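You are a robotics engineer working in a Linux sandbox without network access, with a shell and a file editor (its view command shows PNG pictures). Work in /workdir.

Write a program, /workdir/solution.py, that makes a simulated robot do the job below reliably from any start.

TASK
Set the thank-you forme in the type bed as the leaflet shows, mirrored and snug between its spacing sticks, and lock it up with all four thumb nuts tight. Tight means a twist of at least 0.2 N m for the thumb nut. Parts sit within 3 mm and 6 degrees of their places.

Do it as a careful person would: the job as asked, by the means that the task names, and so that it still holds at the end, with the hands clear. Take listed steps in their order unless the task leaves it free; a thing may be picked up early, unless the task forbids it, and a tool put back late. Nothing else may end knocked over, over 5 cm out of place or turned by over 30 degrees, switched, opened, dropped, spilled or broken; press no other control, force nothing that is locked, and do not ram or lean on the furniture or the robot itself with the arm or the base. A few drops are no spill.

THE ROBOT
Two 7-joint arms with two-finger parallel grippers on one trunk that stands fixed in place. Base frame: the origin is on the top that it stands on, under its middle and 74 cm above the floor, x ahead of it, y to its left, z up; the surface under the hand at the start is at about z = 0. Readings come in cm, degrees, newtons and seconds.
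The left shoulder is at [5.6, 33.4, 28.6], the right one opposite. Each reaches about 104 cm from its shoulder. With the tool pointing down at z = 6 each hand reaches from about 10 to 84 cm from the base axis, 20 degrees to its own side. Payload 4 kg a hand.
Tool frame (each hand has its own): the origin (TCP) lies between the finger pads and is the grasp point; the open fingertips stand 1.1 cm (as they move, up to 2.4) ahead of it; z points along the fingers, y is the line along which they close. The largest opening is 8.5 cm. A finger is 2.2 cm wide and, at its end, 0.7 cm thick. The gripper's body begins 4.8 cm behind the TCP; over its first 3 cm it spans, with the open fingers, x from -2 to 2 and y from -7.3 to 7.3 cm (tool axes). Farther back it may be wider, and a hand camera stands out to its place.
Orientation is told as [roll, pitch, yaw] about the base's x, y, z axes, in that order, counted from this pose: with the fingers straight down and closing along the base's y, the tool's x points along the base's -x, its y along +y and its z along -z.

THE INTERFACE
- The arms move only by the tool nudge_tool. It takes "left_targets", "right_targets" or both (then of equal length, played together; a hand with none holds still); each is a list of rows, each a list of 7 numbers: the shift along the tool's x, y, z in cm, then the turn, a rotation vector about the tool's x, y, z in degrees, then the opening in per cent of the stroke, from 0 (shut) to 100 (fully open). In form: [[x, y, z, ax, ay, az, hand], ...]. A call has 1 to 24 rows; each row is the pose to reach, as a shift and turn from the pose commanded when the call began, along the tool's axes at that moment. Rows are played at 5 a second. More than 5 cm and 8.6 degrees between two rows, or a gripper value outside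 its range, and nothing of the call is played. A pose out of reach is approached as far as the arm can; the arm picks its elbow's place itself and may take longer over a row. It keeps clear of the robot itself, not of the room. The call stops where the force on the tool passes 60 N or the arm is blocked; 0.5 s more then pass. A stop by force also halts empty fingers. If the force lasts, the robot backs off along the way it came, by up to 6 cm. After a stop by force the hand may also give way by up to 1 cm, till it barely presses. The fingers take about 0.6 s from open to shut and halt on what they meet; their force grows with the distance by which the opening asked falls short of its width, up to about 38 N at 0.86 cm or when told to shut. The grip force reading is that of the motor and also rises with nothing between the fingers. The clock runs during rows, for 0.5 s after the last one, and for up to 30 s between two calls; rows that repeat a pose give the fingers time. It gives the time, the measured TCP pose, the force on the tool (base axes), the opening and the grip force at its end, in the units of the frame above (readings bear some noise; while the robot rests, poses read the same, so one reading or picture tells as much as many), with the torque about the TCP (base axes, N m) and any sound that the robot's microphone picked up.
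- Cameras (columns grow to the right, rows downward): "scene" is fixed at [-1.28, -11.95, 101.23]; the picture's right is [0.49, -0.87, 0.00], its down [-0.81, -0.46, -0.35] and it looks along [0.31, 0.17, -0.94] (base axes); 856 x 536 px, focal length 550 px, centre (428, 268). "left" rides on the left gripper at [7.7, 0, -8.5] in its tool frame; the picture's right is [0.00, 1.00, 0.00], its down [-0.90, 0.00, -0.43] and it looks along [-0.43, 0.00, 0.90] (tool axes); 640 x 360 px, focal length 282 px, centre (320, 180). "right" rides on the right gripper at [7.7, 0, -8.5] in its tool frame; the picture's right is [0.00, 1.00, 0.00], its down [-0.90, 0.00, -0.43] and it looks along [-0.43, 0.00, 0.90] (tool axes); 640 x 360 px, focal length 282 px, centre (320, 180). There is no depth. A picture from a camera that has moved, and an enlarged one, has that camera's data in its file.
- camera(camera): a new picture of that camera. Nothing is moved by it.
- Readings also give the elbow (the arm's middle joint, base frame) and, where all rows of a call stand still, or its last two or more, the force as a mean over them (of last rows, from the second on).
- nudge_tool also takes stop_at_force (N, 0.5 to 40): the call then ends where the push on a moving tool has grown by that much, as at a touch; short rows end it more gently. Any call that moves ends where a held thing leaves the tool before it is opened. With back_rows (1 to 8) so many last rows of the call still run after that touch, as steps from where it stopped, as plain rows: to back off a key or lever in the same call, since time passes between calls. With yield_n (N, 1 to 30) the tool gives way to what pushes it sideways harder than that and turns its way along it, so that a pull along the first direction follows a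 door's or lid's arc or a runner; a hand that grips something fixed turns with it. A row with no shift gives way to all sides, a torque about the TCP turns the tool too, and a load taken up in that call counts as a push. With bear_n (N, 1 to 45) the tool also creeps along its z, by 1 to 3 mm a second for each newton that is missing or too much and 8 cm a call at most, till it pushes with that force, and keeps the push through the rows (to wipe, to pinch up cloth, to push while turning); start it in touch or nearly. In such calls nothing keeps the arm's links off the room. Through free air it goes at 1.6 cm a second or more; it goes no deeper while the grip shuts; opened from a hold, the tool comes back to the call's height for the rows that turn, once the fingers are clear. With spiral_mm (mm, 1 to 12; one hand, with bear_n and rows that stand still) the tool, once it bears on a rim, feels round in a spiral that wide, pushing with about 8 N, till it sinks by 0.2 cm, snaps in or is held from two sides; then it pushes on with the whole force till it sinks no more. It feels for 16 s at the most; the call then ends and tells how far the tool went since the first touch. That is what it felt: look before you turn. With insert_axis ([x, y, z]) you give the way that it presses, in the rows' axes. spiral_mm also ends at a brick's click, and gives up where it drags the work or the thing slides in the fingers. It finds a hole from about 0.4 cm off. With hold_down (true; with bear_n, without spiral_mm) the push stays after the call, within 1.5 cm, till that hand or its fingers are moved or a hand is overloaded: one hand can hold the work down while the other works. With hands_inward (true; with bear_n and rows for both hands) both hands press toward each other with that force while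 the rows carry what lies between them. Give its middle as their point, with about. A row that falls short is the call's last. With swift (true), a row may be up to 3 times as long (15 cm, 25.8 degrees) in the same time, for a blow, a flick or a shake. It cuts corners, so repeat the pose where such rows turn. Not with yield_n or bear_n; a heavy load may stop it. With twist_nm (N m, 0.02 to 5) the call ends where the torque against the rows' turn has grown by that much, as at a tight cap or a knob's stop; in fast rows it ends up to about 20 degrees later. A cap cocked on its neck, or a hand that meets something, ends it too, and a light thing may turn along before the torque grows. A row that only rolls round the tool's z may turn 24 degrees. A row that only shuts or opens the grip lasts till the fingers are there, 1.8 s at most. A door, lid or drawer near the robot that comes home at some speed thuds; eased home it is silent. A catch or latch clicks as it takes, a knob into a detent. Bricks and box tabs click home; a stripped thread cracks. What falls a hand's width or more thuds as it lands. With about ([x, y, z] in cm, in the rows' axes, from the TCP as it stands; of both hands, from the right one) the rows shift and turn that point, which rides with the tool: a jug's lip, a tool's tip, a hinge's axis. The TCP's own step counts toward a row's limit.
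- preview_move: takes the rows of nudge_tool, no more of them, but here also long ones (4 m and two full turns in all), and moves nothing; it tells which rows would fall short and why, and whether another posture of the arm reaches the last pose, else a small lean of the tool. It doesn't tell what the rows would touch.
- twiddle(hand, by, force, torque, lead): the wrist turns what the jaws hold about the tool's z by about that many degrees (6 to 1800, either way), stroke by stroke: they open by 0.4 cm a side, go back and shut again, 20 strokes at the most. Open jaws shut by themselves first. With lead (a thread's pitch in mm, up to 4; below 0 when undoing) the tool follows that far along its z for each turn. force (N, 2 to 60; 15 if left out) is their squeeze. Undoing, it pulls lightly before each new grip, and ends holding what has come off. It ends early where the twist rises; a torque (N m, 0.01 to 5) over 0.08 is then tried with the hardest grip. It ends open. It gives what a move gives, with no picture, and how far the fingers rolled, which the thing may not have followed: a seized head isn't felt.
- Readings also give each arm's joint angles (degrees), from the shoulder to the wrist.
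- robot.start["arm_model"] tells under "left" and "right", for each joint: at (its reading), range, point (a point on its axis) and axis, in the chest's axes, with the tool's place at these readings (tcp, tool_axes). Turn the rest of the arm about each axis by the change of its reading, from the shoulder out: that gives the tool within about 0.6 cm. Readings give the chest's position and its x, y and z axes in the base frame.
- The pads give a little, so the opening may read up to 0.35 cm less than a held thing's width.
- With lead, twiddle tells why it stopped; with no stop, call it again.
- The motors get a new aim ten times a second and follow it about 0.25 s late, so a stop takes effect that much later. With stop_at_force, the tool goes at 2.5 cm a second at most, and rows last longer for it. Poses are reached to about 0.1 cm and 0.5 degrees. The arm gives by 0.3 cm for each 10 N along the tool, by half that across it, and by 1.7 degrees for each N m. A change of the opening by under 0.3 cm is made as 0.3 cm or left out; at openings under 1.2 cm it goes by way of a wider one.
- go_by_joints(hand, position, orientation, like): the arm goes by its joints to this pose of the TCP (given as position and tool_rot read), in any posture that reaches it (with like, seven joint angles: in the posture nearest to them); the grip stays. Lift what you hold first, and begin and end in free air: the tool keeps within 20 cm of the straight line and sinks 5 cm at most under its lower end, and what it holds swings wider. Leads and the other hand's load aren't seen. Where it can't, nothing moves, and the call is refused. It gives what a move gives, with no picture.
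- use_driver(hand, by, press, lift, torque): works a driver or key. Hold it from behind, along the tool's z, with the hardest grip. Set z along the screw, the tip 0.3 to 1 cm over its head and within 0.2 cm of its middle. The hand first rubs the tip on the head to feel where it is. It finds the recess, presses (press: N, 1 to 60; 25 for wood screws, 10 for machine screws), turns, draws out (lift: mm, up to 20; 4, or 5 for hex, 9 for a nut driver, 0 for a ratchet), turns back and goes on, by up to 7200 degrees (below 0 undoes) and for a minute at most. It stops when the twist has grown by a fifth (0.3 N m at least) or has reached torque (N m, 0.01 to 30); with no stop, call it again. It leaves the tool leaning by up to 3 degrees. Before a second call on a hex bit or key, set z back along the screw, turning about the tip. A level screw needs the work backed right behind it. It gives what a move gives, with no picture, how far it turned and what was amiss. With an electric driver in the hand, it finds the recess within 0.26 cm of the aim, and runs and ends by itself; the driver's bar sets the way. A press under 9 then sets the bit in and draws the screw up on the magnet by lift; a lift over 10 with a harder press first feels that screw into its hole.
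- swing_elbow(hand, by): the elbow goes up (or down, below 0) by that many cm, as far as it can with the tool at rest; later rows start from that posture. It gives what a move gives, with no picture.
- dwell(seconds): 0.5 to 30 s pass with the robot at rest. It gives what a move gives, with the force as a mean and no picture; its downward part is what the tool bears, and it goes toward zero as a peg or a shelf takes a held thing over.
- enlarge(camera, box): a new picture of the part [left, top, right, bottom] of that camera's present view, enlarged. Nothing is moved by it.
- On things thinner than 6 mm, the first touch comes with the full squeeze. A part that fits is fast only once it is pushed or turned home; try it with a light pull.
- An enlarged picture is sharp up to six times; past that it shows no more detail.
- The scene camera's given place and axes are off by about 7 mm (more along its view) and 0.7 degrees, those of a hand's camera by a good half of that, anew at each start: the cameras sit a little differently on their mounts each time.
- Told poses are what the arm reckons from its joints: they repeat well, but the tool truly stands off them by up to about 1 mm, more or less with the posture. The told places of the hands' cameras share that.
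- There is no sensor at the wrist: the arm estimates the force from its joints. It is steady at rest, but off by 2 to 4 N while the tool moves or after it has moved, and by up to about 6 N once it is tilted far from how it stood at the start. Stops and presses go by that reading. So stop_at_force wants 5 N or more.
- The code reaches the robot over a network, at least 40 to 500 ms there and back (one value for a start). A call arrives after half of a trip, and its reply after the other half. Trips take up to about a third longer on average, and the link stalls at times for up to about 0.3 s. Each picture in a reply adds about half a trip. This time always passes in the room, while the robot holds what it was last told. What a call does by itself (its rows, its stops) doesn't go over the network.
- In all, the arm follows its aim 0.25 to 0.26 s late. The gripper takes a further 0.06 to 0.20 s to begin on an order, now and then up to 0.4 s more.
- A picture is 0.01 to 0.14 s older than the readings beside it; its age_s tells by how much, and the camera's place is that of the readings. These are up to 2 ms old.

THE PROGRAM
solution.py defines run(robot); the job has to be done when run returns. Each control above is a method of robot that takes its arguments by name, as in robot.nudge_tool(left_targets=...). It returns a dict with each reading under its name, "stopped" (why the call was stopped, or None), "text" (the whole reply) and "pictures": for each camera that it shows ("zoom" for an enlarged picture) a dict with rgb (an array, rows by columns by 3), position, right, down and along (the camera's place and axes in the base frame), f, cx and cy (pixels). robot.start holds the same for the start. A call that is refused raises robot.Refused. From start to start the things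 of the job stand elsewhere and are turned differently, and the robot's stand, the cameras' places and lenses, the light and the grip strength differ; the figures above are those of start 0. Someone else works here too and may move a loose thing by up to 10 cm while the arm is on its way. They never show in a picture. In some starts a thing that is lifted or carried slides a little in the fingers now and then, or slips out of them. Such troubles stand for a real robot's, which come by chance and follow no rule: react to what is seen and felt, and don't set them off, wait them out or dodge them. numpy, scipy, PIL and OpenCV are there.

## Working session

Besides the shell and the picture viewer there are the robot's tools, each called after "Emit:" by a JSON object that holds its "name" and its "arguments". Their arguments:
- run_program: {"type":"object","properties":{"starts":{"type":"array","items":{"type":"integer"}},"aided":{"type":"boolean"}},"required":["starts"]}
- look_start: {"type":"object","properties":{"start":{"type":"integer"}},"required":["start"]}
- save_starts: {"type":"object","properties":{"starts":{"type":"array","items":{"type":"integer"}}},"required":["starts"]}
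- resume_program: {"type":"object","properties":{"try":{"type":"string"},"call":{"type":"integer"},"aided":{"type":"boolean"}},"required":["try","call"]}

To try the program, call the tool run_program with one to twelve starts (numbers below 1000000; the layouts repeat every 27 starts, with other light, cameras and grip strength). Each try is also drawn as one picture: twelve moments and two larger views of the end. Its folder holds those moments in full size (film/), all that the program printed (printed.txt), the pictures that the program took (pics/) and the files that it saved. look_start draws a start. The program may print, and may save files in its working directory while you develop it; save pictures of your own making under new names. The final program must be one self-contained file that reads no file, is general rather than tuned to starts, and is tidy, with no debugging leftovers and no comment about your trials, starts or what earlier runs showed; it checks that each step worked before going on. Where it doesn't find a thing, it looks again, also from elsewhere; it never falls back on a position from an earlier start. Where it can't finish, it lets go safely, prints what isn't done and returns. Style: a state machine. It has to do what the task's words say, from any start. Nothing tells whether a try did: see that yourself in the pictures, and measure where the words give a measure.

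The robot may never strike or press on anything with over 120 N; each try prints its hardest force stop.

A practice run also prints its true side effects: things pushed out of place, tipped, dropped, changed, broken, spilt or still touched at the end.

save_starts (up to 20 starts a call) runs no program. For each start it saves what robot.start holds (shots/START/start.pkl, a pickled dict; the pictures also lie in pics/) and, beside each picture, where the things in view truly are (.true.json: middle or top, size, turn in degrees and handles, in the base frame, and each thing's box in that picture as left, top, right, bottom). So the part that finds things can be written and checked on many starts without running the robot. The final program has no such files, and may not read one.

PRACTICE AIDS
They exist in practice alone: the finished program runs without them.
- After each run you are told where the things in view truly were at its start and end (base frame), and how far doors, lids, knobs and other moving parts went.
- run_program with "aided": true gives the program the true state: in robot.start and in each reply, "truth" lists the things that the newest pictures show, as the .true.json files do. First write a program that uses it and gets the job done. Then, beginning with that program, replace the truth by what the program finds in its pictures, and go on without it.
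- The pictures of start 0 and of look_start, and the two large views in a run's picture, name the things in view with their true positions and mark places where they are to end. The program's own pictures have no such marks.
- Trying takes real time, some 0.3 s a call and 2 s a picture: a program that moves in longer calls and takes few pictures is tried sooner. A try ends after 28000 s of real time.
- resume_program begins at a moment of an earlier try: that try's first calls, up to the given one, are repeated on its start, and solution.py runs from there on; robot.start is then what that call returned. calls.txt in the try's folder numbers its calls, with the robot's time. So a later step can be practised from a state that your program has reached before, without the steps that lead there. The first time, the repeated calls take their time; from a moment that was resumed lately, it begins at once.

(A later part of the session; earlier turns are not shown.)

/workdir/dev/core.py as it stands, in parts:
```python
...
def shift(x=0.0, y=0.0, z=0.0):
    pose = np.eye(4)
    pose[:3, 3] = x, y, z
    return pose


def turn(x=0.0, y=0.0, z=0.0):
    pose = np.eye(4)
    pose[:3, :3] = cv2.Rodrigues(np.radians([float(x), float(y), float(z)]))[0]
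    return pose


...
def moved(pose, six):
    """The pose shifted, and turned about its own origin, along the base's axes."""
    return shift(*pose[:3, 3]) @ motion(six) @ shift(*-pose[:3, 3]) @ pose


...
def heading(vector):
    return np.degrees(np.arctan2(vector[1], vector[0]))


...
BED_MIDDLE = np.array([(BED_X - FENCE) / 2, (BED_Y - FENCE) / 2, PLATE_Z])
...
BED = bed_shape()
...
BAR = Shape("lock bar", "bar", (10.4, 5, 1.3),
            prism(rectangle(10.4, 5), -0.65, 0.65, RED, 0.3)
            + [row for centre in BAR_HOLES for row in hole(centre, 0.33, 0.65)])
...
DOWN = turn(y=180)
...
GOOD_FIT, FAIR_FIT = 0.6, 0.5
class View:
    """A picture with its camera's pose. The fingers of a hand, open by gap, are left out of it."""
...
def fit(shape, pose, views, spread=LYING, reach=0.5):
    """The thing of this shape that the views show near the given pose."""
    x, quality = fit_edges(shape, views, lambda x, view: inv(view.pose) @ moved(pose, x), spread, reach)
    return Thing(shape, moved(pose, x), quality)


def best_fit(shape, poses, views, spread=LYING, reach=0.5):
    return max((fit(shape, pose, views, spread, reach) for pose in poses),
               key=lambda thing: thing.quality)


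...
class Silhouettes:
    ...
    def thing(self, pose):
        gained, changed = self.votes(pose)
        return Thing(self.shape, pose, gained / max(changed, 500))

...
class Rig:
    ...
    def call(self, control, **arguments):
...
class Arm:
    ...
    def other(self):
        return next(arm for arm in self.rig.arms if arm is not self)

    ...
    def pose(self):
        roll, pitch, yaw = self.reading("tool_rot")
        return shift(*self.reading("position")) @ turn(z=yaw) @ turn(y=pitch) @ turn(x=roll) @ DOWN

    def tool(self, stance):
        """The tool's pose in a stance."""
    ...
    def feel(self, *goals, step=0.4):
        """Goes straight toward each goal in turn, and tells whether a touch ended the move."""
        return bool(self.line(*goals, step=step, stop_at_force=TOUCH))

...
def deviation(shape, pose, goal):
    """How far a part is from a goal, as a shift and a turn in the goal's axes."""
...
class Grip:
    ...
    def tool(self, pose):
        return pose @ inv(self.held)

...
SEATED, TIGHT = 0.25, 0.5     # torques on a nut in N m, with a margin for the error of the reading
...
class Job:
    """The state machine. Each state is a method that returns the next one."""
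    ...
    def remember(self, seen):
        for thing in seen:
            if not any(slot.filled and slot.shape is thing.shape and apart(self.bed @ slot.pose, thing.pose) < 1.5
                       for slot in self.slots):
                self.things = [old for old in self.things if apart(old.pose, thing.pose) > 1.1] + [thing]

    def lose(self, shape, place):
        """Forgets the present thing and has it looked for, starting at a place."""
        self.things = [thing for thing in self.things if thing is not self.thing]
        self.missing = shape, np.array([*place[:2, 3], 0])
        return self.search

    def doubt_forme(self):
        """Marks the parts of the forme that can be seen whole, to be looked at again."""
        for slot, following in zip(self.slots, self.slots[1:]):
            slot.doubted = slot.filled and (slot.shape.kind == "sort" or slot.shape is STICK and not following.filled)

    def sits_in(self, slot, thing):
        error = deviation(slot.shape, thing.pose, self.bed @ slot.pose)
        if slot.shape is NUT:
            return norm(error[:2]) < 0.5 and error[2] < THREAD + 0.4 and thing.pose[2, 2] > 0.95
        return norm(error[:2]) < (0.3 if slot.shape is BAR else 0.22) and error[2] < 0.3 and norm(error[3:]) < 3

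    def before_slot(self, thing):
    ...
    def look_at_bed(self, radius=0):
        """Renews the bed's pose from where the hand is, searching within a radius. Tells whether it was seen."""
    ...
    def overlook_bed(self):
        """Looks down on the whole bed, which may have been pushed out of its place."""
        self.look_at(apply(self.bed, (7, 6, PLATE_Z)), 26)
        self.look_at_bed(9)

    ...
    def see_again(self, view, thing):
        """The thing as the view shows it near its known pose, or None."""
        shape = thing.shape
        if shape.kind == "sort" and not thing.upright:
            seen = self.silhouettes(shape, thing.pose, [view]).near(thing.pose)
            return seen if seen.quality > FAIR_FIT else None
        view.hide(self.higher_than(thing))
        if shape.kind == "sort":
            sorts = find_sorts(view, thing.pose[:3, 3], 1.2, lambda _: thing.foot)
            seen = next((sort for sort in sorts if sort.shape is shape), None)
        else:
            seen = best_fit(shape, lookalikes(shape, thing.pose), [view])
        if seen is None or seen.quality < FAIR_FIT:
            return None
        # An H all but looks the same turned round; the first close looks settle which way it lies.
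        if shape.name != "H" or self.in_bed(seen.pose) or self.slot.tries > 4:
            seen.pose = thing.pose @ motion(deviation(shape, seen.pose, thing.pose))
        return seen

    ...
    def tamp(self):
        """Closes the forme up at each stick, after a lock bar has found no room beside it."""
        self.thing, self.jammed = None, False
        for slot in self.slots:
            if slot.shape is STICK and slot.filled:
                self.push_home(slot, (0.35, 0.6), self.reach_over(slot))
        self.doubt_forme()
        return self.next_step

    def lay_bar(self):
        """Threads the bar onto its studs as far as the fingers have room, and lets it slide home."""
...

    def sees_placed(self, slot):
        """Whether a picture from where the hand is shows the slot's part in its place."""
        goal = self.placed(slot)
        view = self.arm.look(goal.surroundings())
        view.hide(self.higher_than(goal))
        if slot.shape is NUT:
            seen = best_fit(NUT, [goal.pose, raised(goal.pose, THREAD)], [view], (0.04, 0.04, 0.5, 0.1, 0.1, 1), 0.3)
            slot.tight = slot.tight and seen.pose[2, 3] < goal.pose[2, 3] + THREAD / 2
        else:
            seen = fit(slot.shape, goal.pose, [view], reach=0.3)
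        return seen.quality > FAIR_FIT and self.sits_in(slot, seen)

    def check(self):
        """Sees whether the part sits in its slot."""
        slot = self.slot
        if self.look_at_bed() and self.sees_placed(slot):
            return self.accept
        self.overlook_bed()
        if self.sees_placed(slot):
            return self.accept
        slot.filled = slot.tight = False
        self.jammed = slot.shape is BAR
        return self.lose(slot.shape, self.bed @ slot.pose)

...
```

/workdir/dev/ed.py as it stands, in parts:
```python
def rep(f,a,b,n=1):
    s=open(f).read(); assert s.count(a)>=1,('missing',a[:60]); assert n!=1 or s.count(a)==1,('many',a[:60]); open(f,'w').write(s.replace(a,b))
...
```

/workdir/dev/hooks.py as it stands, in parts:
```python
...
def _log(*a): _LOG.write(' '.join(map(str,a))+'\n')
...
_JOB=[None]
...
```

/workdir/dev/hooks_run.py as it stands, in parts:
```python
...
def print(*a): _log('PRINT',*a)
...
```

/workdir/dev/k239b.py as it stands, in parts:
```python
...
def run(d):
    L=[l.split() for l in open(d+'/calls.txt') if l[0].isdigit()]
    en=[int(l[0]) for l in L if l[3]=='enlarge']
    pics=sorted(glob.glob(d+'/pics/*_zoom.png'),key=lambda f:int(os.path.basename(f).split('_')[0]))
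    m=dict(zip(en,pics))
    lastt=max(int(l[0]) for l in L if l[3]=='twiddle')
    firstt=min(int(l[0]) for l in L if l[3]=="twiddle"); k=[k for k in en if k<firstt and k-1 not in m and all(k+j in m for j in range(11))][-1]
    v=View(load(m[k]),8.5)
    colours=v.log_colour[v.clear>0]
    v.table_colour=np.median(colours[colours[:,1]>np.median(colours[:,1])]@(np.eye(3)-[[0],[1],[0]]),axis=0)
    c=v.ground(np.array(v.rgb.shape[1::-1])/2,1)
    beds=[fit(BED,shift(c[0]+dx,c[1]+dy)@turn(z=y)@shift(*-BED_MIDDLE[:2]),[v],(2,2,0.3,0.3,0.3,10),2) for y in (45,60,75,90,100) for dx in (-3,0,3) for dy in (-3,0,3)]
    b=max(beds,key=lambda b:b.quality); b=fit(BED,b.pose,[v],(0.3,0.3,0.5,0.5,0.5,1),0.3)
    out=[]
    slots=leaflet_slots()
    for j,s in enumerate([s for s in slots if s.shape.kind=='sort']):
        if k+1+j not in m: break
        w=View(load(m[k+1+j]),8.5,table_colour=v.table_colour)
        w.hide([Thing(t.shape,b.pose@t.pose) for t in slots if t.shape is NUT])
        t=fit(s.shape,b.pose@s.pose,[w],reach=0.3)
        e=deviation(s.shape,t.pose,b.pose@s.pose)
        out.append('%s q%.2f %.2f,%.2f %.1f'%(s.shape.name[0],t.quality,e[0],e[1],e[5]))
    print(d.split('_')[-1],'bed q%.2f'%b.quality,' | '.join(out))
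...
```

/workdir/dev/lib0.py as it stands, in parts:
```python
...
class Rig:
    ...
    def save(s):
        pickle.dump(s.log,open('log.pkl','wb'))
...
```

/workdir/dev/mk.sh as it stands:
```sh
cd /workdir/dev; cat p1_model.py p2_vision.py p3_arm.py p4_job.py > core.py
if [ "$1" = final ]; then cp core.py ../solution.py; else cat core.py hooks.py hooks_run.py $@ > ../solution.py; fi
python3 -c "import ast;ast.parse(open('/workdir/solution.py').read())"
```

```bash
cd /workdir/dev; mkdir -p old45; cp p?_*.py old45/; cat ed.py; cat > e46.py <<'EOF'
from ed import *
rep(J,'''    def sits_in(self, slot, thing):
        error = deviation(slot.shape, thing.pose, self.bed @ slot.pose)
''','''    def sits_in(self, slot, thing):
        """Whether a thing, if seen at all, is in a slot: with a margin to spare until the lock bars hem it in."""
        if thing is None:
            return False
        error = deviation(slot.shape, thing.pose, self.bed @ slot.pose)
''')
rep(J,'''        return norm(error[:2]) < (0.3 if slot.shape is BAR else 0.22) and error[2] < 0.3 and norm(error[3:]) < 3
''','''        hemmed_in = slot.shape is BAR or all(other.filled for other in self.slots if other.shape is BAR)
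        return norm(error[:2]) < (0.3 if hemmed_in else 0.22) and error[2] < 0.3 and norm(error[3:]) < 3
''')
rep(J,'''    def sees_placed(self, slot):
        """Whether a picture from where the hand is shows the slot's part in its place."""
''','''    def look_at_slot(self, slot):
        """The slot's part as a picture from where the hand is shows it near its place, or None."""
''')
rep(J,'''        return seen.quality > FAIR_FIT and self.sits_in(slot, seen)
''','''        return seen if seen.quality > FAIR_FIT else None
''')
rep(J,'''        if self.look_at_bed() and self.sees_placed(slot):
            return self.accept
        self.overlook_bed()
        if self.sees_placed(slot):
''','''        if self.look_at_bed() and self.sits_in(slot, self.look_at_slot(slot)):
            return self.accept
        self.overlook_bed()
        if self.sits_in(slot, self.look_at_slot(slot)):
''')
rep(J,'''        for slot in self.slots:
            doubted, slot.doubted = slot.doubted, False
            if doubted and not self.sees_placed(slot):
                slot.filled = False
                return self.lose(slot.shape, self.bed @ slot.pose)
        return self.next_step
''','''        for slot in filter(lambda slot: slot.doubted, self.slots):
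            seen = self.look_at_slot(slot)
            slot.doubted, slot.filled = False, self.sits_in(slot, seen)
            if seen is None:
                return self.lose(slot.shape, self.bed @ slot.pose)
            if not slot.filled:
                self.remember([seen])
                break
        return self.next_step
''')
EOF
python3 e46.py; grep -n "sees_placed" *.py | grep -v "^final\|^core\|^e46" | head; cat hooks.py hooks_run.py; cat x10.py x11.py
```

```text
def rep(f,a,b,n=1):
    s=open(f).read(); assert s.count(a)>=1,('missing',a[:60]); assert n!=1 or s.count(a)==1,('many',a[:60]); open(f,'w').write(s.replace(a,b))
def between(f,a,b,new):
    s=open(f).read(); i=s.index(a); j=s.index(b,i+1) if b else len(s); open(f,'w').write(s[:i]+new+s[j:])
M,V,A,J='p1_model.py','p2_vision.py','p3_arm.py','p4_job.py'
dry.py:32:    j.look_at_bed=lambda r=0:True; j.see_again=lambda v,t:Thing(t.shape,t.pose); j.measure_hold=lambda:None; j.sees_placed=lambda s:True
e10.py:2:between(J,"    def tighten(self):","    def sees_placed",'''    def tighten(self):
e5.py:45:between(J,"    def tighten(self","    def sees_placed",'''    def spin_down(self):
e7.py:5:between(J,"    def tighten(self","    def sees_placed",'''    def tighten(self):
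hooks_run.py:79:    who=[n for n in names if n in('measure_hold','calibrate','look_at_bed','sees_placed')]

# ================= development harness =================
import time as _time, pickle as _pickle, traceback as _tb
_LOG=open('log.txt','w',buffering=1); _VIEWS=[]; _N=[0]; _TRUTH=[None]; _HELD=[None]; _STATE=['']; _SNAP={}
def _log(*a): _LOG.write(' '.join(map(str,a))+'\n')
def _p(T): return '(%.2f %.2f %.2f y%.1f t%.1f)'%(*T[:3,3],heading(T[:,0]),np.degrees(np.arccos(np.clip(abs(T[2,2]),0,1))))
_call=Rig.call
def _call2(self,control,**a):
    t=_time.time(); _N[0]+=1
    try: r=_call(self,control,**a)
    except Trouble as e: _N[0]-=1; _log('   refused',e); raise
    if r.get('truth'): _TRUTH[0]=r['truth']
    h=a.get('hand') or a.get('camera') or ('left' if 'left_targets' in a else 'right')
    if 'left_position' in r:
        _log('   #%d %s %s n%d'%(_N[0],control[:5],h[0],len(a.get(h+'_targets',[]))),{k:v for k,v in a.items() if 'targets' not in k and k!='hand'} or '',*[str(r[h+'_'+k]).replace(' ','') for k in('position','tool_rot','wrist_force','finger_gap',*(('moment','gripper_force') if _STATE[0]=='tighten' else ()))],'q',np.round(r[h+'_joint angles']).astype(int)[[2,3,5,6,0,1]],'t%.0f'%r['clock'],(r['stopped'] or '')[:90],{k:v for k,v in r.items() if not k.startswith(('left','right','chest','truth','text','pictures','stopped','clock'))} or '')
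        arm=self.arms[h=='right']
        if arm.opening==0 and _TRUTH[0] and _JOB[0].thing is not None and _STATE[0] not in('push_stick','tamp','drag'):
            if _STATE[0]=='pick' and arm.holding:
                c=_JOB[0].thing.pose[:3,3]; ds=[norm(c-u['centre']) for u in _TRUTH[0]]; k=int(np.argmin(ds)); _HELD[0]=_TRUTH[0][k]['name'] if ds[k]<1.2 else None
            us=[u for u in r.get('truth') or [] if u['name']==_HELD[0]]
            if us:
                u=min(us,key=lambda u:norm(u['centre']-arm.pose[:3,3])); _log('    H',apply(inv(arm.pose),u['centre']).round(2).tolist(),'tilt',u['tilt'],'at',u['centre'],'F',r[h+'_gripper_force'])
    return r
Rig.call=_call2
_look=Arm.look
def _look2(self,points=None):
    v=_look(self,points); v.n=_N[0]
    _VIEWS.append(dict(n=_N[0],arm=self.name,gap=self.gap,err=self.mount_error,col=v.table_colour,tool=self.pose,truth=_TRUTH[0],bed=_JOB[0].bed)); _log('   #%d look'%_N[0],self.name,'f%.0f'%v.f)
    return v
Arm.look=_look2
_JOB=[None]
def _cmp(t):
    if not _TRUTH[0]: return ''
    b=min(_TRUTH[0],key=lambda u:norm(np.array(u['centre'])-t.pose[:3,3]))
    d=t.pose[:3,3]-b['centre']
    return '' if norm(d)>2 else '~%s d(%.2f %.2f %.2f) y%.0f tilt%d'%(b['name'].replace('letter ','')[:7],*d,wrap(heading(t.pose[:,0])-b['yaw']-180),b['tilt'])
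def _t(t): return '%s %s q%.2f %s'%(t.shape.name,_p(t.pose),t.quality,_cmp(t))
_ex=Job.examine
def _ex2(self,shape,pose):
    r=_ex(self,shape,pose); _log(' examined',r and (_t(r),r.pose[2,:3].round(2))); return r
Job.examine=_ex2
_T0=_time.time(); _EXAM=[]; _INJECT=[0]; _SKIP=[False]
def print(*a): _log('PRINT',*a)
def _snapshot(j,name):
    L=lambda a:None if a is None else np.asarray(a).tolist()
    return dict(state=name,bed=L(j.bed),case=j.case and L(j.case.pose),arm=j.arm.name,arms=[(a.opening,a.parked,L(a.mount_error),L(a.table_colour)) for a in j.rig.arms],
        slots=[(bool(s.filled),bool(s.tight),bool(s.doubted)) for s in j.slots],slot=j.slot and j.slots.index(j.slot),things=[(t.shape.name,L(t.pose)) for t in j.things],
        missing=j.missing and (j.missing[0].name,L(j.missing[1])),jammed=bool(j.jammed),leaflet=(L(j.leaflet[0]),float(j.leaflet[1])))
def _restore(j,s,look=True):
    A=lambda a:None if a is None else np.array(a)
    SH={x.name:x for x in [*SORTS.values(),STICK,BAR,NUT]}
    j.bed=A(s['bed']); j.case=s['case'] and Thing(CASE,A(s['case'])); j.arm=j.rig.arms[s['arm']=='right']
    j.leaflet=(A(s['leaflet'][0]),s['leaflet'][1]); j.rig.learn_room(j.bed,*j.leaflet)
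    for a,(o,p,m,c) in zip(j.rig.arms,s['arms']): a.opening,a.parked,a.mount_error,a.table_colour=o,p,A(m),A(c)
    for x,v in zip(j.slots,s['slots']): x.filled,x.tight,x.doubted=v
    j.slot=None if s['slot'] is None else j.slots[s['slot']]; j.things=[Thing(SH[n],A(p)) for n,p in s['things']]
    j.missing=s['missing'] and (SH[s['missing'][0]],A(s['missing'][1])); j.jammed=s['jammed']
    def first():
        for spot in SURVEY[1:4]: j.scan(apply(j.bed,(*spot,0)),34,30,False)
        del j.find_bed
        return getattr(j,s['state'])
    j.find_bed=first
_RESUME=None
def _dump():
    _pickle.dump(_VIEWS,open('views.pkl','wb')); _pickle.dump(_SNAP,open('snap.pkl','wb')); _pickle.dump(_EXAM,open('exam.pkl','wb'))
_carry=Job.carry; _DROPPED=set(); _RNG=[None]
def _carry2(self):
    rng=_RNG[0]
    if self.slot not in _DROPPED and self.in_bed(self.transfer.goal):
        _DROPPED.add(self.slot)
        if rng.random()<_INJECT[0]:
            arm,shape,grip=self.arm,self.thing.shape,self.transfer.grip; goal=Thing(shape,self.transfer.goal)
            arm.load=apply(grip.held,shape.corners); arm.line(raised(arm.pose,CARRY_HEIGHT-self.thing.foot),step=1.2)
            way=arm.route(raised(grip.tool(goal.pose),CARRY_HEIGHT-goal.foot)); poses=[p for a,b in zip(way,way[1:]) for p in arm.sweep(a,b,2.5)]
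            u=min(1,rng.uniform(0,1.15)); arm.play(poses[:max(1,int(u*len(poses)))])
            tumble=rng.random()<0.5 and shape is not BAR and not self.in_bed(arm.pose,3)
            if tumble:
                for a in (50,-50,40,-40):
                    p=raised(arm.pose@(turn(x=a) if shape is STICK else turn(y=a)),1.5)
                    if arm.reaches(p,2): arm.fly(p); break
            arm.set_fingers(grip.width+1.2); self.rig.call('dwell',seconds=0.5); arm.set_fingers(0)
            _log('INJECTED',self.slot.label,'u%.2f'%u,'tumble',tumble,'bed',(inv(self.bed)@arm.pose)[:2,3].round(1))
            raise Trouble('injected drop')
    return _carry(self)
Job.carry=_carry2
_tighten=Job.spin_down
def _tighten2(self):
    if not _SKIP[0]: return _tighten(self)
    self.slot.tight=True
    return self.accept
Job.spin_down=_tighten2
def _wrap(name):
    f=getattr(Job,name)
    def g(self,*a,**k):
        _log('STATE',name,self.slot.label if self.slot else '','#%d real %.0f'%(_N[0],_time.time()-_T0))
        _STATE[0]=name
        if name in('choose','search','survey','inspect'): _SNAP[_N[0]]=_snapshot(self,name)
        if name=='accept': _dump()
        if _time.time()-_T0>_LIMIT: raise RuntimeError('development time limit')
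        r=f(self,*a,**k)
        if name=='study_leaflet': _log(' leaflet',_p(self.leaflet[0]),self.leaflet[1])
        if name=='calibrate':
            _log(' leaflet',_p(self.leaflet[0]),self.leaflet[1]); _log(' bed',_p(self.bed),*[(between(np.eye(4),a.mount_error).round(2).tolist(),a.table_colour.round(2)) for a in self.rig.arms])
        if name in('survey','search'):
            _log(' case',self.case and _p(self.case.pose),'found',sorted(t.shape.name[-5:] for t in self.things))
            for t in self.things:
                if name=='survey' or t.shape is self.missing[0]: _log('  thing',_t(t))
        if name=='choose' and r==self.approach:
            t=self.transfer; _log(' plan',self.thing.shape.name,t.arm.name,t.finish.__name__,'cost %.0f w%.1f open %.1f'%(t.grip.cost,t.grip.width,t.opening),_p(t.grip.taking(self.thing.pose)),'->',_p(t.goal),'lean',_p(t.grip.tool(t.goal))[-6:])
        return r
    g.__name__=name; setattr(Job,name,g)
_LIMIT=4200
for _n in 'find_bed find_leaflet calibrate study_leaflet find_case survey choose search approach pick carry put_down drag slide_sort push_stick tamp lay_bar start_nut spin_down tighten check accept inspect recover finish'.split():
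    _wrap(_n)
_fe=fit_edges
def fit_edges(shape,views,lp,spread,reach):
    import sys
    x,q=_fe(shape,views,lp,spread,reach); f=sys._getframe(1); names=[]
    while f and len(names)<5: names.append(f.f_code.co_name); f=f.f_back
    who=[n for n in names if n in('measure_hold','calibrate','look_at_bed','sees_placed')]
    if who and not (who[0]=='look_at_bed' and reach>1 and q<0.6): _log('  fit',who[0],shape.name,np.round(x,2).tolist(),'q%.2f'%q)
    return x,q
_sa=Job.see_again
def _sa2(self,view,thing):
    r=_sa(self,view,thing); _log(' seen',r and _t(r)); return r
Job.see_again=_sa2
_mh=Job.measure_hold
def _mh2(self):
    _mh(self); _log(' hold',_t(Thing(self.thing.shape,self.arm.pose@self.transfer.grip.held)))
Job.measure_hold=_mh2
def _wrap_sil(name):
    f=getattr(Silhouettes,name)
    def g(self,pose):
        t0=_time.time(); r=f(self,pose); j=_JOB[0]
        _log(' silhouette',name,[v.n for v in self.views],'from',_p(pose),'->',_t(r),'up',r.pose[2,:3].round(2),'%.0fs'%(_time.time()-t0))
        _EXAM.append(dict(how=name,shape=self.shape.name,pose=pose,views=[v.n for v in self.views],known=[(t.shape.name,t.pose) for t in j.known()],supports=self.supports,result=r.pose,q=r.quality,truth=_TRUTH[0]))
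        return r
    setattr(Silhouettes,name,g)
_wrap_sil('near'); _wrap_sil('anywhere')
def _setup(robot): pass
def run(robot):
    job=_JOB[0]=Job(robot)
    _RNG[0]=np.random.default_rng(int(abs(sum(robot.start['left_position']))*100)+int(_T0)//3600)
    _setup(robot)
    if _RESUME: _restore(job,_RESUME)
    try: job.run()
    except Exception: _log(_tb.format_exc())
    if job.bed is not None: _log('BED',job.bed[0,3],job.bed[1,3],heading(job.bed[:,0]))
    _log('END real %.0f'%(_time.time()-_T0))
    _dump()

_travel=Arm.travel
def _travel2(self,goal,step=4.5):
    try: return _travel(self,goal,step)
    except Trouble as e:
        if 'short' in str(e):
            r=self.rig.readings
            _log('SHORT',self.name,'goal',_p(goal),self.stance(goal).round(2).tolist(),'at',_p(self.pose),self.stance(self.pose).round(2).tolist(),'err',between(self.pose,goal).round(2).tolist(),'clear %.1f'%self.clearance(goal),'q',r[self.name+'_joint angles'],'elbow',r[self.name+'_elbow'])
            _log('TEXT',r['text'][:700].replace('\n',' | '))
            _N[0]+=1; _log('PREVIEW',self.rig.robot.preview_move(**self.rows([goal]))['text'][:700].replace('\n',' | '))
        raise
Arm.travel=_travel2

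Job.next_step=lambda self: self.finish
```

```bash
cd /workdir/dev; sed -i 's/sees_placed/look_at_slot/' hooks_run.py; sed -i 's/j.sees_placed=lambda s:True/j.look_at_slot=lambda s:j.placed(s)/' dry.py
python3 - <<'EOF'
L=[l.split() for l in open('/workdir/runs/045_start239/calls.txt') if l[0].isdigit()]
m={int(l[0]) for l in L if l[3]=='enlarge'}
print([k for k in sorted(m) if k<550 and k-1 not in m and all(k+j in m for j in range(11))])
EOF
cat > x12.py <<'EOF'

def _setup(robot):
    j=_JOB[0]; late=robot.start['clock']>2000
    def first():
        j.bed=shift(46.83,-5.45)@turn(z=79.7)
        for a in j.rig.arms: a.opening=a.gap
        return j.find_leaflet
    j.find_bed=first
    cal=j.calibrate
    def cal2():
        global GOOD_FIT
        GOOD_FIT=0.4; cal(); GOOD_FIT=0.6
        for s in j.slots: s.filled=s.tight=late or s.shape.kind in('sort','stick')
        j.doubt_forme()
        return j.next_step
    j.calibrate=cal2
    sits=j.sits_in
    def sits2(slot,thing):
        r=sits(slot,thing)
        if thing is not None:
            e=deviation(slot.shape,thing.pose,j.bed@slot.pose); _log('SITS',slot.label,r,e.round(2).tolist())
            if slot.tries<2 and norm(e[:2])>(0.17 if late else 0.09): return False
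        return r
    j.sits_in=sits2
    ch=j.choose
    def ch2(): return j.finish if j.slot.shape is BAR else ch()
    j.choose=ch2
EOF
sh mk.sh x10.py x12.py
```

```text
[49, 432]
```

Emit:
{"name": "resume_program", "arguments": {"try": "045_start239", "call": 431, "aided": true}}

```text
start 239: the program ran to its end; ended at 841 s after 41 calls; force stops 0; side effects: none; picture: runs/046_start239/film.png
truly, at the start (base frame, cm): spacing stick middle [21.7, -16.2, 0.7], turned -62.0 degrees; letter t type middle [33.6, 30.6, 1.7], turned -89.0 degrees; letter h type middle [40.5, 42.7, 1.7], turned 91.0 degrees; letter a type middle [26.7, 24.5, 1.7], turned -86.0 degrees; letter n type middle [26.6, 36.5, 1.7], turned -89.0 degrees; letter k type middle [40.7, 24.7, 1.7], turned 89.0 degrees; spacing stick middle [28.2, -14.5, 0.7], turned -83.0 degrees; heart ornament middle [33.5, 42.6, 1.7], turned -93.0 degrees; letter y type middle [40.6, 36.7, 1.7], turned -89.0 degrees; letter o type middle [26.6, 30.5, 1.7], turned -87.0 degrees; letter u type middle [33.7, 24.6, 1.7], turned 91.0 degrees; heart ornament middle [26.5, 42.5, 1.7], turned 95.0 degrees; spacing stick middle [36.4, -22.6, 0.7], turned -90.0 degrees; lock bar middle [45.3, -20.5, 0.7], turned 69.0 degrees; lock bar middle [25.5, -39.0, 0.7], turned -159.0 degrees; thumb nut middle [22.8, -31.1, 0.8], turned -66.0 degrees
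truly, at the end (base frame, cm): spacing stick middle [36.8, 2.9, 1.7], turned -90.0 degrees; letter t type middle [43.8, -2.4, 2.2], turned -90.0 degrees; letter h type middle [43.8, 0.1, 2.2], turned -90.0 degrees; letter a type middle [43.8, 2.9, 2.2], turned -90.0 degrees; letter n type middle [43.8, 5.5, 2.2], turned -90.0 degrees; letter k type middle [43.8, 8.1, 2.2], turned -90.0 degrees; spacing stick middle [46.1, 2.9, 1.7], turned -90.0 degrees; heart ornament middle [39.2, -2.5, 2.2], turned -90.0 degrees; letter y type middle [39.2, 0.0, 2.2], turned -90.0 degrees; letter o type middle [39.2, 2.7, 2.2], turned -90.0 degrees; letter u type middle [39.2, 5.5, 2.2], turned -90.0 degrees; heart ornament middle [39.2, 8.2, 2.2], turned -90.0 degrees; spacing stick middle [41.5, 2.9, 1.7], turned -90.0 degrees; lock bar middle [45.3, -20.5, 0.7], turned 69.0 degrees; lock bar middle [25.5, -39.0, 0.7], turned -159.0 degrees; thumb nut middle [22.8, -31.1, 0.8], turned -66.0 degrees
```

```bash
cd /workdir/dev; cat > trk.py <<'EOF'
import sys,glob,os,json
import numpy as np
from PIL import Image
from core import *
def load(f):
    p=json.load(open(f.replace('.png','.json'))); p['rgb']=np.array(Image.open(f).convert('RGB')); return p
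d='/workdir/runs/045_start239'
L=[l.split() for l in open(d+'/calls.txt') if l[0].isdigit()]
en=[int(l[0]) for l in L if l[3]=='enlarge']
pics=sorted(glob.glob(d+'/pics/*_zoom.png'),key=lambda f:int(os.path.basename(f).split('_')[0]))
m=dict(zip(en,pics))
bed=shift(46.7,-3.6)@turn(z=90)
for k in en:
    if not 430<k<800: continue
    v=View(load(m[k]),8.5)
    if v.f>480: continue
    b=fit(BED,bed,[v],(1,1,0.3,0.3,0.3,3),1)
    if b.quality<0.55:
        b=best_fit(BED,[moved(bed@shift(*BED_MIDDLE[:2]),(dx,dy,0,0,0,a))@shift(*-BED_MIDDLE[:2]) for a in (-10,-5,0) for dx in(-1.5,0,1.5) for dy in (-1.5,0,1.5)],[v],(1,1,0.3,0.3,0.3,3),1)
    if b.quality>0.5: bed=shift(*b.pose[:2,3])@turn(z=heading(b.pose[:,0]))
    print(k,os.path.basename(m[k])[:3],'%.1f %.1f y%.1f q%.2f'%(*b.pose[:2,3],heading(b.pose[:,0]),b.quality),end=' | ')
print()
print(' '.join('%s%s'%(l[0],l[3][0]) for l in L[545:660]))
EOF
python3 trk.py; grep -v "^   #" /workdir/runs/046_start239/log.txt | cut -c1-200 | tail -20
```

```text
432 484 46.6 -3.7 y90.2 q0.93 | 446 498 43.5 -6.3 y80.2 q0.00 | 452 504 45.1 -5.6 y90.0 q0.34 | 453 505 46.8 -3.6 y90.2 q0.48 | 459 511 46.8 -3.7 y90.1 q0.86 | 465 518 43.7 -6.4 y80.1 q0.00 | 470 523 43.7 -6.4 y80.1 q0.00 | 476 529 43.7 -6.4 y80.1 q0.00 | 482 535 44.8 -2.6 y89.9 q0.26 | 483 536 46.5 -2.9 y89.7 q0.48 | 489 543 46.5 -4.0 y90.0 q0.83 | 500 554 46.4 -3.9 y90.1 q0.92 | 506 560 46.4 -3.9 y90.0 q0.56 | 509 563 46.4 -3.9 y90.1 q0.56 | 520 577 46.6 -5.1 y85.2 q0.59 | 543 601 46.3 -5.0 y85.2 q0.63 | 547 605 46.3 -5.0 y85.2 q0.59 | 554 613 46.3 -5.0 y85.2 q0.60 | 578 638 46.1 -4.6 y85.2 q0.90 | 589 649 46.2 -5.0 y85.1 q0.68 | 594 655 46.2 -5.1 y85.1 q0.59 | 597 658 46.2 -5.1 y85.1 q0.61 | 609 671 46.8 -5.9 y79.6 q0.60 | 633 697 46.4 -5.7 y79.4 q0.70 | 636 700 46.4 -5.7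 y79.4 q0.62 | 645 710 46.3 -5.5 y79.3 q0.77 | 670 736 46.6 -5.1 y79.5 q0.54 | 687 753 46.7 -5.6 y79.7 q0.33 | 692 758 46.8 -5.5 y79.7 q0.48 | 695 761 46.8 -5.6 y79.7 q0.47 | 706 774 46.6 -5.6 y79.6 q0.73 | 730 799 46.8 -5.3 y79.6 q0.75 | 744 813 46.4 -5.7 y79.2 q0.52 | 749 818 46.5 -5.8 y79.3 q0.68 | 752 821 46.4 -5.8 y79.3 q0.69 | 764 834 46.5 -5.8 y79.3 q0.71 | 787 858 46.4 -5.3 y79.4 q0.52 | 790 861 46.5 -5.5 y79.4 q0.67 | 797 868 46.6 -5.7 y79.3 q0.67 | 799 870 46.6 -5.6 y79.3 q0.88 | 
546s 547e 548n 549n 550t 551n 552n 553n 554e 555n 556n 557n 558n 559n 560n 561n 562n 563n 564n 565n 566n 567n 568n 569n 570n 571n 572n 573n 574n 575n 576n 577n 578e 579e 580n 581n 582e 583n 584n 585n 586n 587n 588e 589e 590n 591n 592n 593n 594e 595e 596n 597e 598n 599n 600t 601n 602t 603n 604t 605n 606n 607n 608s 609e 610n 611n 612n 613n 614n 615n 616n 617n 618n 619n 620n 621n 622n 623n 624n 625n 626n 627n 628n 629n 630n 631n 632n 633e 634e 635n 636e 637n 638n 639t 640n 641t 642n 643n 644n 645e 646n 647n 648n 649n 650n 651n 652n 653n 654n 655n 656n 657n 658n 659n 660n
   refused nudge_tool was refused: 100.23529411764706 is not a number from 0 to 100
PRINT recover: nudge_tool was refused: 100.23529411764706 is not a number from 0 to 100
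STATE recover  #16 real 542
   refused nudge_tool was refused: 100.23529411764706 is not a number from 0 to 100
PRINT recover: nudge_tool was refused: 100.23529411764706 is not a number from 0 to 100
STATE recover  #17 real 543
   refused nudge_tool was refused: 100.23529411764706 is not a number from 0 to 100
PRINT recover: nudge_tool was refused: 100.23529411764706 is not a number from 0 to 100
STATE recover  #18 real 544
   refused nudge_tool was refused: 100.23529411764706 is not a number from 0 to 100
PRINT recover: nudge_tool was refused: 100.23529411764706 is not a number from 0 to 100
STATE recover  #19 real 544
   refused nudge_tool was refused: 100.23529411764706 is not a number from 0 to 100
PRINT recover: nudge_tool was refused: 100.23529411764706 is not a number from 0 to 100
STATE finish  #20 real 545
   refused nudge_tool was refused: 100.23529411764706 is not a number from 0 to 100
PRINT finish: nudge_tool was refused: 100.23529411764706 is not a number from 0 to 100
PRINT Not done: spacing stick 1, T in line 1, H in line 1, A in line 1, N in line 1, K in line 1, spacing stick 2, heart in line 2, Y in line 2, O in line 2, U in line 2, heart in line 2, spacing stic
BED 46.83 -5.45 79.7
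END real 545
```

```bash
cd /workdir/runs/045_start239; awk '{print $1,$2,$4}' calls.txt | sed -n 498,552p | awk '{printf "%s:%s:%s ", $1,$2,substr($3,1,3)}'; echo;  awk '{print $1,$2,$4}' calls.txt | sed -n 594,612p | awk '{printf "%s:%s:%s ", $1,$2,substr($3,1,3)}'; ls film; python3 -c "
from PIL import Image
ims=[Image.open('pics/%d_zoom.png'%k) for k in (563,577,658,671)]
W=Image.new('RGB',(1280,720))
for k,i in enumerate(ims): W.paste(i.resize((640,360)),((k%2)*640,(k//2)*360))
W.save('/workdir/v/k239.png')"
```

```text
498:908.3:nud 499:908.5:enl 500:908.9:enl 501:910.7:nud 502:913.0:nud 503:915.0:nud 504:916.5:nud 505:918.5:nud 506:918.8:enl 507:919.1:enl 508:920.5:nud 509:920.7:enl 510:922.5:nud 511:924.6:nud 512:987.2:twi 513:988.5:nud 514:1060.7:twi 515:1062.8:nud 516:1130.0:twi 517:1131.5:nud 518:1133.2:nud 519:1134.7:nud 520:1134.9:enl 521:1136.9:nud 522:1139.0:nud 523:1140.7:nud 524:1146.2:nud 525:1151.7:nud 526:1157.3:nud 527:1162.8:nud 528:1168.3:nud 529:1173.8:nud 530:1179.3:nud 531:1184.8:nud 532:1190.3:nud 533:1195.8:nud 534:1201.3:nud 535:1206.8:nud 536:1212.3:nud 537:1217.8:nud 538:1223.3:nud 539:1228.8:nud 540:1230.3:nud 541:1231.8:nud 542:1233.5:nud 543:1233.7:enl 544:1234.0:enl 545:1235.5:nud 546:1237.3:swi 547:1237.5:enl 548:1239.5:nud 549:1241.6:nud 550:1254.0:twi 551:1255.5:nud 552:1257.2:nud 
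594:1392.9:enl 595:1393.2:enl 596:1394.7:nud 597:1394.9:enl 598:1396.9:nud 599:1399.0:nud 600:1462.5:twi 601:1463.8:nud 602:1534.8:twi 603:1536.1:nud 604:1599.8:twi 605:1601.3:nud 606:1603.0:nud 607:1604.8:nud 608:1606.9:swi 609:1607.0:enl 610:1609.1:nud 611:1611.2:nud 612:1612.7:nud 00_0s.png
01_67s.png
02_150s.png
03_299s.png
04_576s.png
05_794s.png
06_1190s.png
07_1704s.png
08_2445s.png
09_2860s.png
10_3347s.png
11_3852s.png
```

View /workdir/v/k239.png

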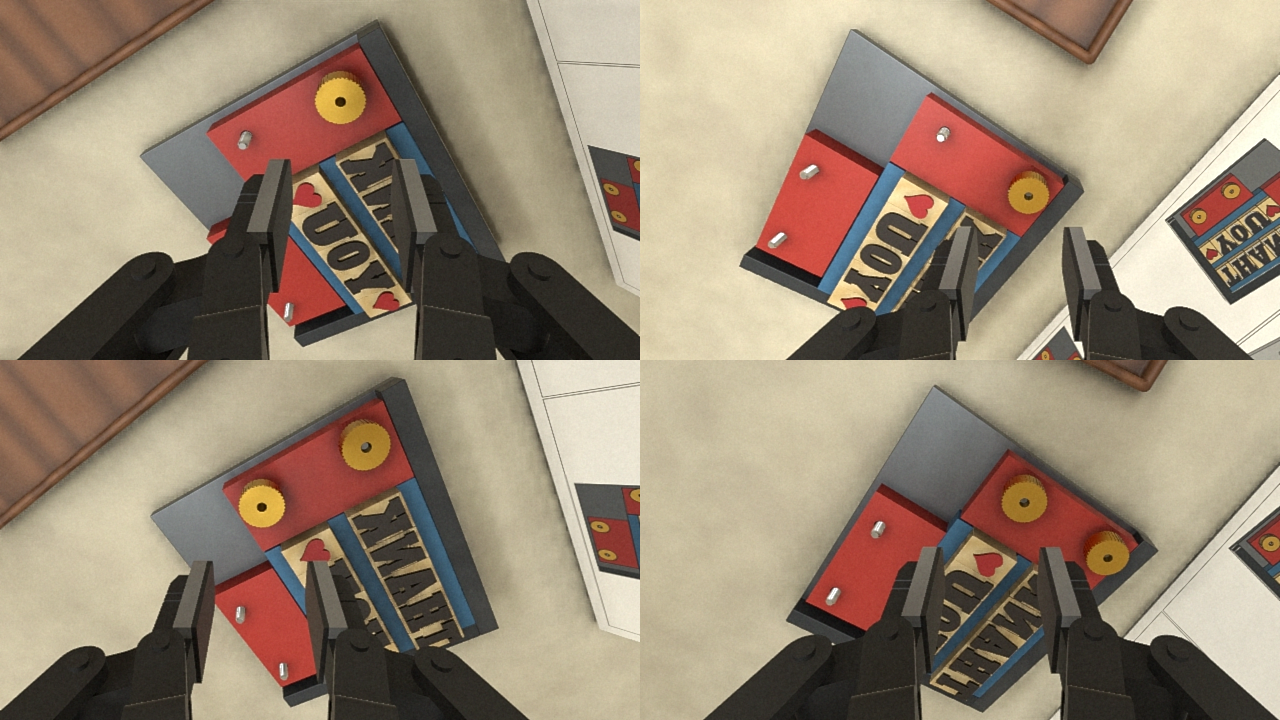

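```bash
cd /workdir/dev; cat > x13.py <<'EOF'

def run(robot):
    j=_JOB[0]=Job(robot); arm=j.rig.arms[1]; arm.opening=arm.gap; tool=arm.pose
    def show(r):
        _log('TEXT',r['text'][:420].replace('\n',' | ')); _log('Q',r['right_joint angles'],r['right_elbow'])
        t=robot.camera(camera='right').get('truth') or []
        _log('T',[(u['name'],u['centre'],u['yaw']) for u in t if u['name'] in('lock bar','thumb nut','type bed')])
    show(robot.start)
    for _ in range(5):
        r=j.rig.call("twiddle", hand=arm.name, by=1800, lead=1, torque=SEATED); show(r)
        arm.opening=arm.gap
        if r['stopped']: break
        arm.feel(shift(*tool[:3, 3]) @ turn(z=heading(-arm.pose[:, 0])) @ DOWN)
EOF
sh mk.sh x13.py
```

```text
(no output)
```

Emit:
{"name": "resume_program", "arguments": {"try": "045_start239", "call": 511, "aided": true}}

```text
start 239: the program ran to its end; ended at 1131 s after 9 calls; force stops 0; side effects: none; picture: runs/047_start239/film.png
truly, at the start (base frame, cm): spacing stick middle [21.7, -16.2, 0.7], turned -62.0 degrees; letter t type middle [33.6, 30.6, 1.7], turned -89.0 degrees; letter h type middle [40.5, 42.7, 1.7], turned 91.0 degrees; letter a type middle [26.7, 24.5, 1.7], turned -86.0 degrees; letter n type middle [26.6, 36.5, 1.7], turned -89.0 degrees; letter k type middle [40.7, 24.7, 1.7], turned 89.0 degrees; spacing stick middle [28.2, -14.5, 0.7], turned -83.0 degrees; heart ornament middle [33.5, 42.6, 1.7], turned -93.0 degrees; letter y type middle [40.6, 36.7, 1.7], turned -89.0 degrees; letter o type middle [26.6, 30.5, 1.7], turned -87.0 degrees; letter u type middle [33.7, 24.6, 1.7], turned 91.0 degrees; heart ornament middle [26.5, 42.5, 1.7], turned 95.0 degrees; spacing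 stick middle [36.4, -22.6, 0.7], turned -90.0 degrees; lock bar middle [45.3, -20.5, 0.7], turned 69.0 degrees; lock bar middle [25.5, -39.0, 0.7], turned -159.0 degrees; thumb nut middle [22.8, -31.1, 0.8], turned -66.0 degrees
truly, at the end (base frame, cm): spacing stick middle [37.4, 2.6, 1.7], turned -95.0 degrees; letter t type middle [43.8, -3.3, 2.2], turned -95.0 degrees; letter h type middle [44.1, -0.8, 2.2], turned -95.0 degrees; letter a type middle [44.3, 2.0, 2.2], turned -95.0 degrees; letter n type middle [44.5, 4.6, 2.2], turned -95.0 degrees; letter k type middle [44.8, 7.2, 2.2], turned -95.0 degrees; spacing stick middle [46.6, 1.8, 1.7], turned -95.0 degrees; heart ornament middle [39.2, -3.0, 2.2], turned -95.0 degrees; letter y type middle [39.5, -0.5, 2.2], turned -95.0 degrees; letter o type middle [39.7, 2.2, 2.2], turned -95.0 degrees; letter u type middle [39.9, 5.0, 2.2], turned -95.0 degrees; heart ornament middle [40.2, 7.7, 2.2], turned -95.0 degrees; spacing stick middle [42.0, 2.2, 1.7], turned -95.0 degrees; lock bar middle [42.8, 11.2, 1.7], turned 175.0 degrees; lock bar middle [34.2, 2.8, 1.7], turned -95.0 degrees; thumb nut middle [22.8, -31.1, 0.8], turned -66.0 degrees
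```

```bash
cd /workdir/runs; cut -c1-520 $(ls -d 047_*)/log.txt
```

```text
TEXT clock: 924.6 | left_position: [15.91, 60.21, 13.0] | left_tool_rot: [0.2, 0.1, -110.0] | left_wrist_force: [2.0, -0.4, 0.6] | left_mean force: [1.99, -0.5, 0.6] | left_moment: [0.04, 0.23, -0.06] | left_finger_gap: 5.47 | left_gripper_force: 0.0 | left_joint angles: [-46.4, 15.0, 29.0, 130.4, -12.3, 37.0, 14.5] | left_elbow: [13.28, 41.51, 69.09] | right_position: [44.5, 13.22, 5.65] | right_tool_rot: [0.1, 0.0, -119.9] | right_wrist_force:
Q [43.1, 54.5, -14.5, 69.1, 14.1, 58.0, 0.9] [31.3, -9.99, 53.07]
T [('lock bar', [41.4, 12.0, 1.7], -180.0), ('lock bar', [33.6, 2.9, 1.7], -90.0), ('thumb nut', [22.8, -31.1, 0.8], -66.0)]
   #1 twidd r n0 {'by': 1800, 'lead': 1, 'torque': 0.25} [44.54,13.24,5.36] [-0.2,-0.6,50.2] [1.3,1.9,1.6] 3.79 q [  33   71   61 -160   66   56] t988  {'fingers rolled': 910.0, 'strokes': 6}
TEXT clock: 987.5 | left_position: [15.91, 60.21, 13.0] | left_tool_rot: [0.2, 0.1, -110.0] | left_wrist_force: [2.1, -0.5, 0.6] | left_mean force: [2.07, -0.56, 0.56] | left_moment: [0.05, 0.24, -0.07] | left_finger_gap: 5.47 | left_gripper_force: 0.2 | left_joint angles: [-46.4, 15.0, 29.0, 130.4, -12.3, 37.0, 14.5] | left_elbow: [13.28, 41.51, 69.09] | right_position: [44.54, 13.24, 5.36] | right_tool_rot: [-0.2, -0.6, 50.2] | right_wrist_for
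Q [66.1, 56.1, 33.1, 71.3, -31.1, 60.7, -159.9] [20.79, -1.1, 51.69]
T [('lock bar', [41.4, 12.0, 1.7], -180.0), ('lock bar', [33.6, 2.9, 1.7], -90.0), ('thumb nut', [22.8, -31.1, 0.8], -66.0)]
   #2 nudge r n3 {'stop_at_force': 10} [44.48,13.21,5.71] [0.0,-0.1,50.2] [0.4,1.6,0.9] 3.79 q [  33   71   62 -160   66   56] t989  
   #3 twidd r n0 {'by': 1800, 'lead': 1, 'torque': 0.25} [44.51,13.22,5.52] [0.0,-0.2,50.3] [0.6,0.4,1.8] 3.79 q [  33   71   62 -160   66   56] t1061  {'fingers rolled': 900.0, 'strokes': 6}
TEXT clock: 1061.2 | left_position: [15.91, 60.21, 13.0] | left_tool_rot: [0.2, 0.1, -110.0] | left_wrist_force: [2.1, -0.6, 0.6] | left_mean force: [2.08, -0.73, 0.59] | left_moment: [0.08, 0.28, -0.07] | left_finger_gap: 5.47 | left_gripper_force: 0.0 | left_joint angles: [-46.4, 15.0, 29.0, 130.4, -12.3, 37.0, 14.5] | left_elbow: [13.28, 41.51, 69.09] | right_position: [44.51, 13.22, 5.52] | right_tool_rot: [0.0, -0.2, 50.3] | right_wrist_for
Q [66.0, 56.3, 33.3, 70.8, -31.3, 61.6, -159.6] [20.9, -1.12, 51.61]
T [('lock bar', [41.4, 12.0, 1.7], -180.0), ('lock bar', [33.6, 2.9, 1.7], -90.0), ('thumb nut', [22.8, -31.1, 0.8], -66.0)]
   #4 nudge r n3 {'stop_at_force': 10} [44.5,13.17,5.64] [0.2,0.3,50.3] [1.5,0.1,1.7] 3.79 q [  33   70   62 -160   66   56] t1063  
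   #5 twidd r n0 {'by': 1800, 'lead': 1, 'torque': 0.25} [44.02,13.49,5.17] [-0.2,-0.2,-45.7] [0.7,1.4,2.5] 0.0 q [23 70 59 98 62 55] t1130 the grip shut on nothing {'fingers rolled': 420.0, 'strokes': 5}
TEXT clock: 1130.4 | left_position: [15.91, 60.21, 13.0] | left_tool_rot: [0.2, 0.1, -110.0] | left_wrist_force: [1.6, -0.7, 1.1] | left_mean force: [1.58, -0.76, 1.17] | left_moment: [0.13, 0.13, -0.1] | left_finger_gap: 5.47 | left_gripper_force: 0.0 | left_joint angles: [-46.4, 15.0, 29.0, 130.4, -12.3, 37.0, 14.5] | left_elbow: [13.28, 41.51, 69.09] | right_position: [44.02, 13.49, 5.17] | right_tool_rot: [-0.2, -0.2, -45.7] | right_wrist_fo
Q [62.1, 55.0, 23.4, 70.3, -22.1, 59.2, 98.0] [22.7, -2.72, 52.5]
T [('lock bar', [42.8, 11.2, 1.7], 175.0), ('lock bar', [34.2, 2.8, 1.7], -95.0), ('thumb nut', [22.8, -31.1, 0.8], -66.0)]
```

```bash
cd /workdir/dev; ls -t | head -70 | tr '\n' ' '; echo; ls /workdir/*.md /workdir/dev/*.md /workdir/dev/*.txt 2>/dev/null; cd /workdir/runs; grep -h "twidd" 0[23]*/log.txt 2>/dev/null | grep "0.25" | sed -e 's/.* t[0-9]* //' -e "s/{'fingers.*//" | sed 's/[0-9.]\+/N/g' | sort | uniq -c | sort -rn | head
```

```text
core.py x13.py trk.py x12.py dry.py hooks_run.py p4_job.py e46.py old45 k239b.py k239.py final_v2.py x11.py hooks.py p3_arm.py old38 q3.py q2.py q1.py x10.py final_v1.py last.py l9.py x8.py old25 truebeds.pkl l8.py l7.py p2_vision.py e12.py l6.py l5.py old24 e11.py x9.py e10.py l4.py tq3.py l3.py sm.py e9.py l2.py e8.py l1.py x7.py old19 old21 old14 old13 old12 x_inj.py t19.py t18.py t17.py x6.py tq2.py tq.py p1_model.py e7.py t16.py t15.py x_res.py mkres.py e6.py t14.py e5.py x5.py rl.py t13.py t12.py 
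    230  
    112 the twist at the wrist rose to the torque asked for 
      8  {'stops so far': 'N, the hardest at N N', 'fingers rolled': N, 'strokes': N}
      4 the twist at the wrist rose to the torque asked for {'stops so far': 'N, the hardest at N N', 'fingers rolled': N, 'strokes': N}
```

```bash
cd /workdir/runs; python3 - <<'EOF'
import glob,re
for d in sorted(glob.glob('03[78]_*')+glob.glob('045_*')):
    L=[l.split() for l in open(d+'/calls.txt') if l[0].isdigit()]
    t=[float(l[1]) for l in L]; s=''
    for i,l in enumerate(L):
        dt=t[i]-t[i-1]
        if l[3]=='twiddle': s+=' T%d'%dt
        elif l[3]=='nudge_tool' and 5.3<dt<5.9 and 'T' in s: s+='.'
    print(d,re.sub(r'\.+',lambda m:' (%d)'%len(m.group()),s))
EOF
```

```text
037_start162  T63 T72 T39 T63 T71 T39 T62 T71 T39 T63 T71 T38
037_start163  T63 T71 T39 (21) T62 T72 T88 T64 T64 (18) T60 T20 (21) T62 T71 T63 T17 (21) T25 (18) T62 T71 T49 (22)
037_start165  T63 T70 T39 T63 T71 T38 T64 T71 T38 T62 T71 T48
037_start166  T63 T72 T39 T63 T71 T39 T63 T59 T52 T63 T71 T40 (1)
037_start169  T62 T71 T72 (15) T63 T71 T76 T73 T40 (13) T64 T71 T59 (15) T63 T71 T65 T75 (17)
037_start170  T63 T71 T39 T63 T71 T49 T63 T71 T39 T63 T71 T39 (1)
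037_start171  T62 T71 T48 (20) T62 T72 T39 (22) T63 T71 T65 T60 T20 (20) T63 T71 T47 (19)
037_start174  T63 T71 T39 T62 T71 T38 T62 T70 T48 T62 T71 T48
037_start175  T63 T71 T39 (6) T63 T72 T39 (5) T63 T71 T39 (4) T64 T71 T38 (3)
037_start177  T63 T71 T39 (1) T63 T71 T39 T62 T71 T49 T62 T71 T48
037_start179  T63 T71 T72 (13) T63 T70 T38 (13) T63 T71 T47 (13) T63 T72 T68 T70 (14)
037_start181  T62 T71 T48 (4) T63 T72 T40 (3) T63 T71 T38 (3) T63 T71 T38 (3)
038_start191  T63 T72 T39 T63 T71 T39 T63 T71 T48 T63 T72 T48
038_start194  T63 T72 T38 T63 T71 T39 T63 T71 T39 T63 T72 T38
038_start195  T63 T71 T39 T63 T71 T38 T63 T72 T38 T62 T71 T41
038_start199  T62 T71 T62 (8) T63 T71 T65 T77 T44 (9) T63 T73 T63 T11 (10) T62 T71 T73 (12)
038_start20  T63 T72 T39 (6) T64 T71 T60 (5) T63 T71 T39 (10) T64 T71 T48 (10)
038_start200  T63 T71 T39 (10) T63 T71 T38 (4) T63 T71 T39 (8) T63 T71 T38 (6)
038_start21  T63 T71 T39 (5) T63 T71 T39 (4) T63 T71 T39 (3) T62 T71 T48 (4)
038_start22 
038_start23  T62 T71 T39 T62 T71 T39 T63 T71 T40 T63 T71 T48
038_start24  T63 T71 T39 (2) T62 T71 T40 (1) T62 T71 T49 T62 T71 T48 (2)
038_start25  T63 T71 T48 T63 T71 T38 T63 T71 T38 T63 T71 T39
038_start26  T62 T71 T39 T62 T71 T39 T63 T72 T38 T63 T71 T38
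045_start22  T63 T71 T39 (4) T63 T71 T40 T63 T71 T38 (3) T63 T71 T38 (3)
045_start230  T63 T71 T39 (13) T63 T71 T70 T31 (12) T63 T72 T39 (12) T63 T72 T39 (12)
045_start232  T62 T71 T39 (5) T64 T71 T38 (4) T63 T71 T39 (3) T63 T73 T38 (8)
045_start234  T62 T71 T39 (1) T63 T71 T39 (2) T63 T71 T39 (1) T62 T72 T39
045_start236  T63 T71 T61 T33 (16) T63 T71 T49 (14) T64 T71 T62 T44 (15) T63 T71 T38 (15)
045_start237  T63 T71 T62 T44 (18) T62 T71 T46 (17) T63 T71 T39 (13) T63 T71 T39 (17)
045_start238  T62 T71 T40 (1) T63 T71 T39 T62 T71 T49 (1) T61 T71 T48
045_start239  T62 T72 T67 (16) T12 (16) T63 T71 T63 (14) T64 T21 (16) T63 T71 T40 (15) T63 T71 T73 (15)
045_start240  T63 T72 T39 (9) T62 T71 T67 T21 (8) T62 T71 T56 (10) T61 T71 T48 (8)
045_start241  T62 T71 T48 (14) T63 T71 T38 (13) T63 T71 T39 (12) T63 T71 T39 (14)
045_start242  T62 T71 T48 (13) T63 T72 T81 (14) T63 T71 T50 (16) T62 T71 T49 (13)
045_start244  T62 T71 T49 (7) T62 T71 T49 (7) T62 T72 T48 (6) T63 T73 T48 (9)
```

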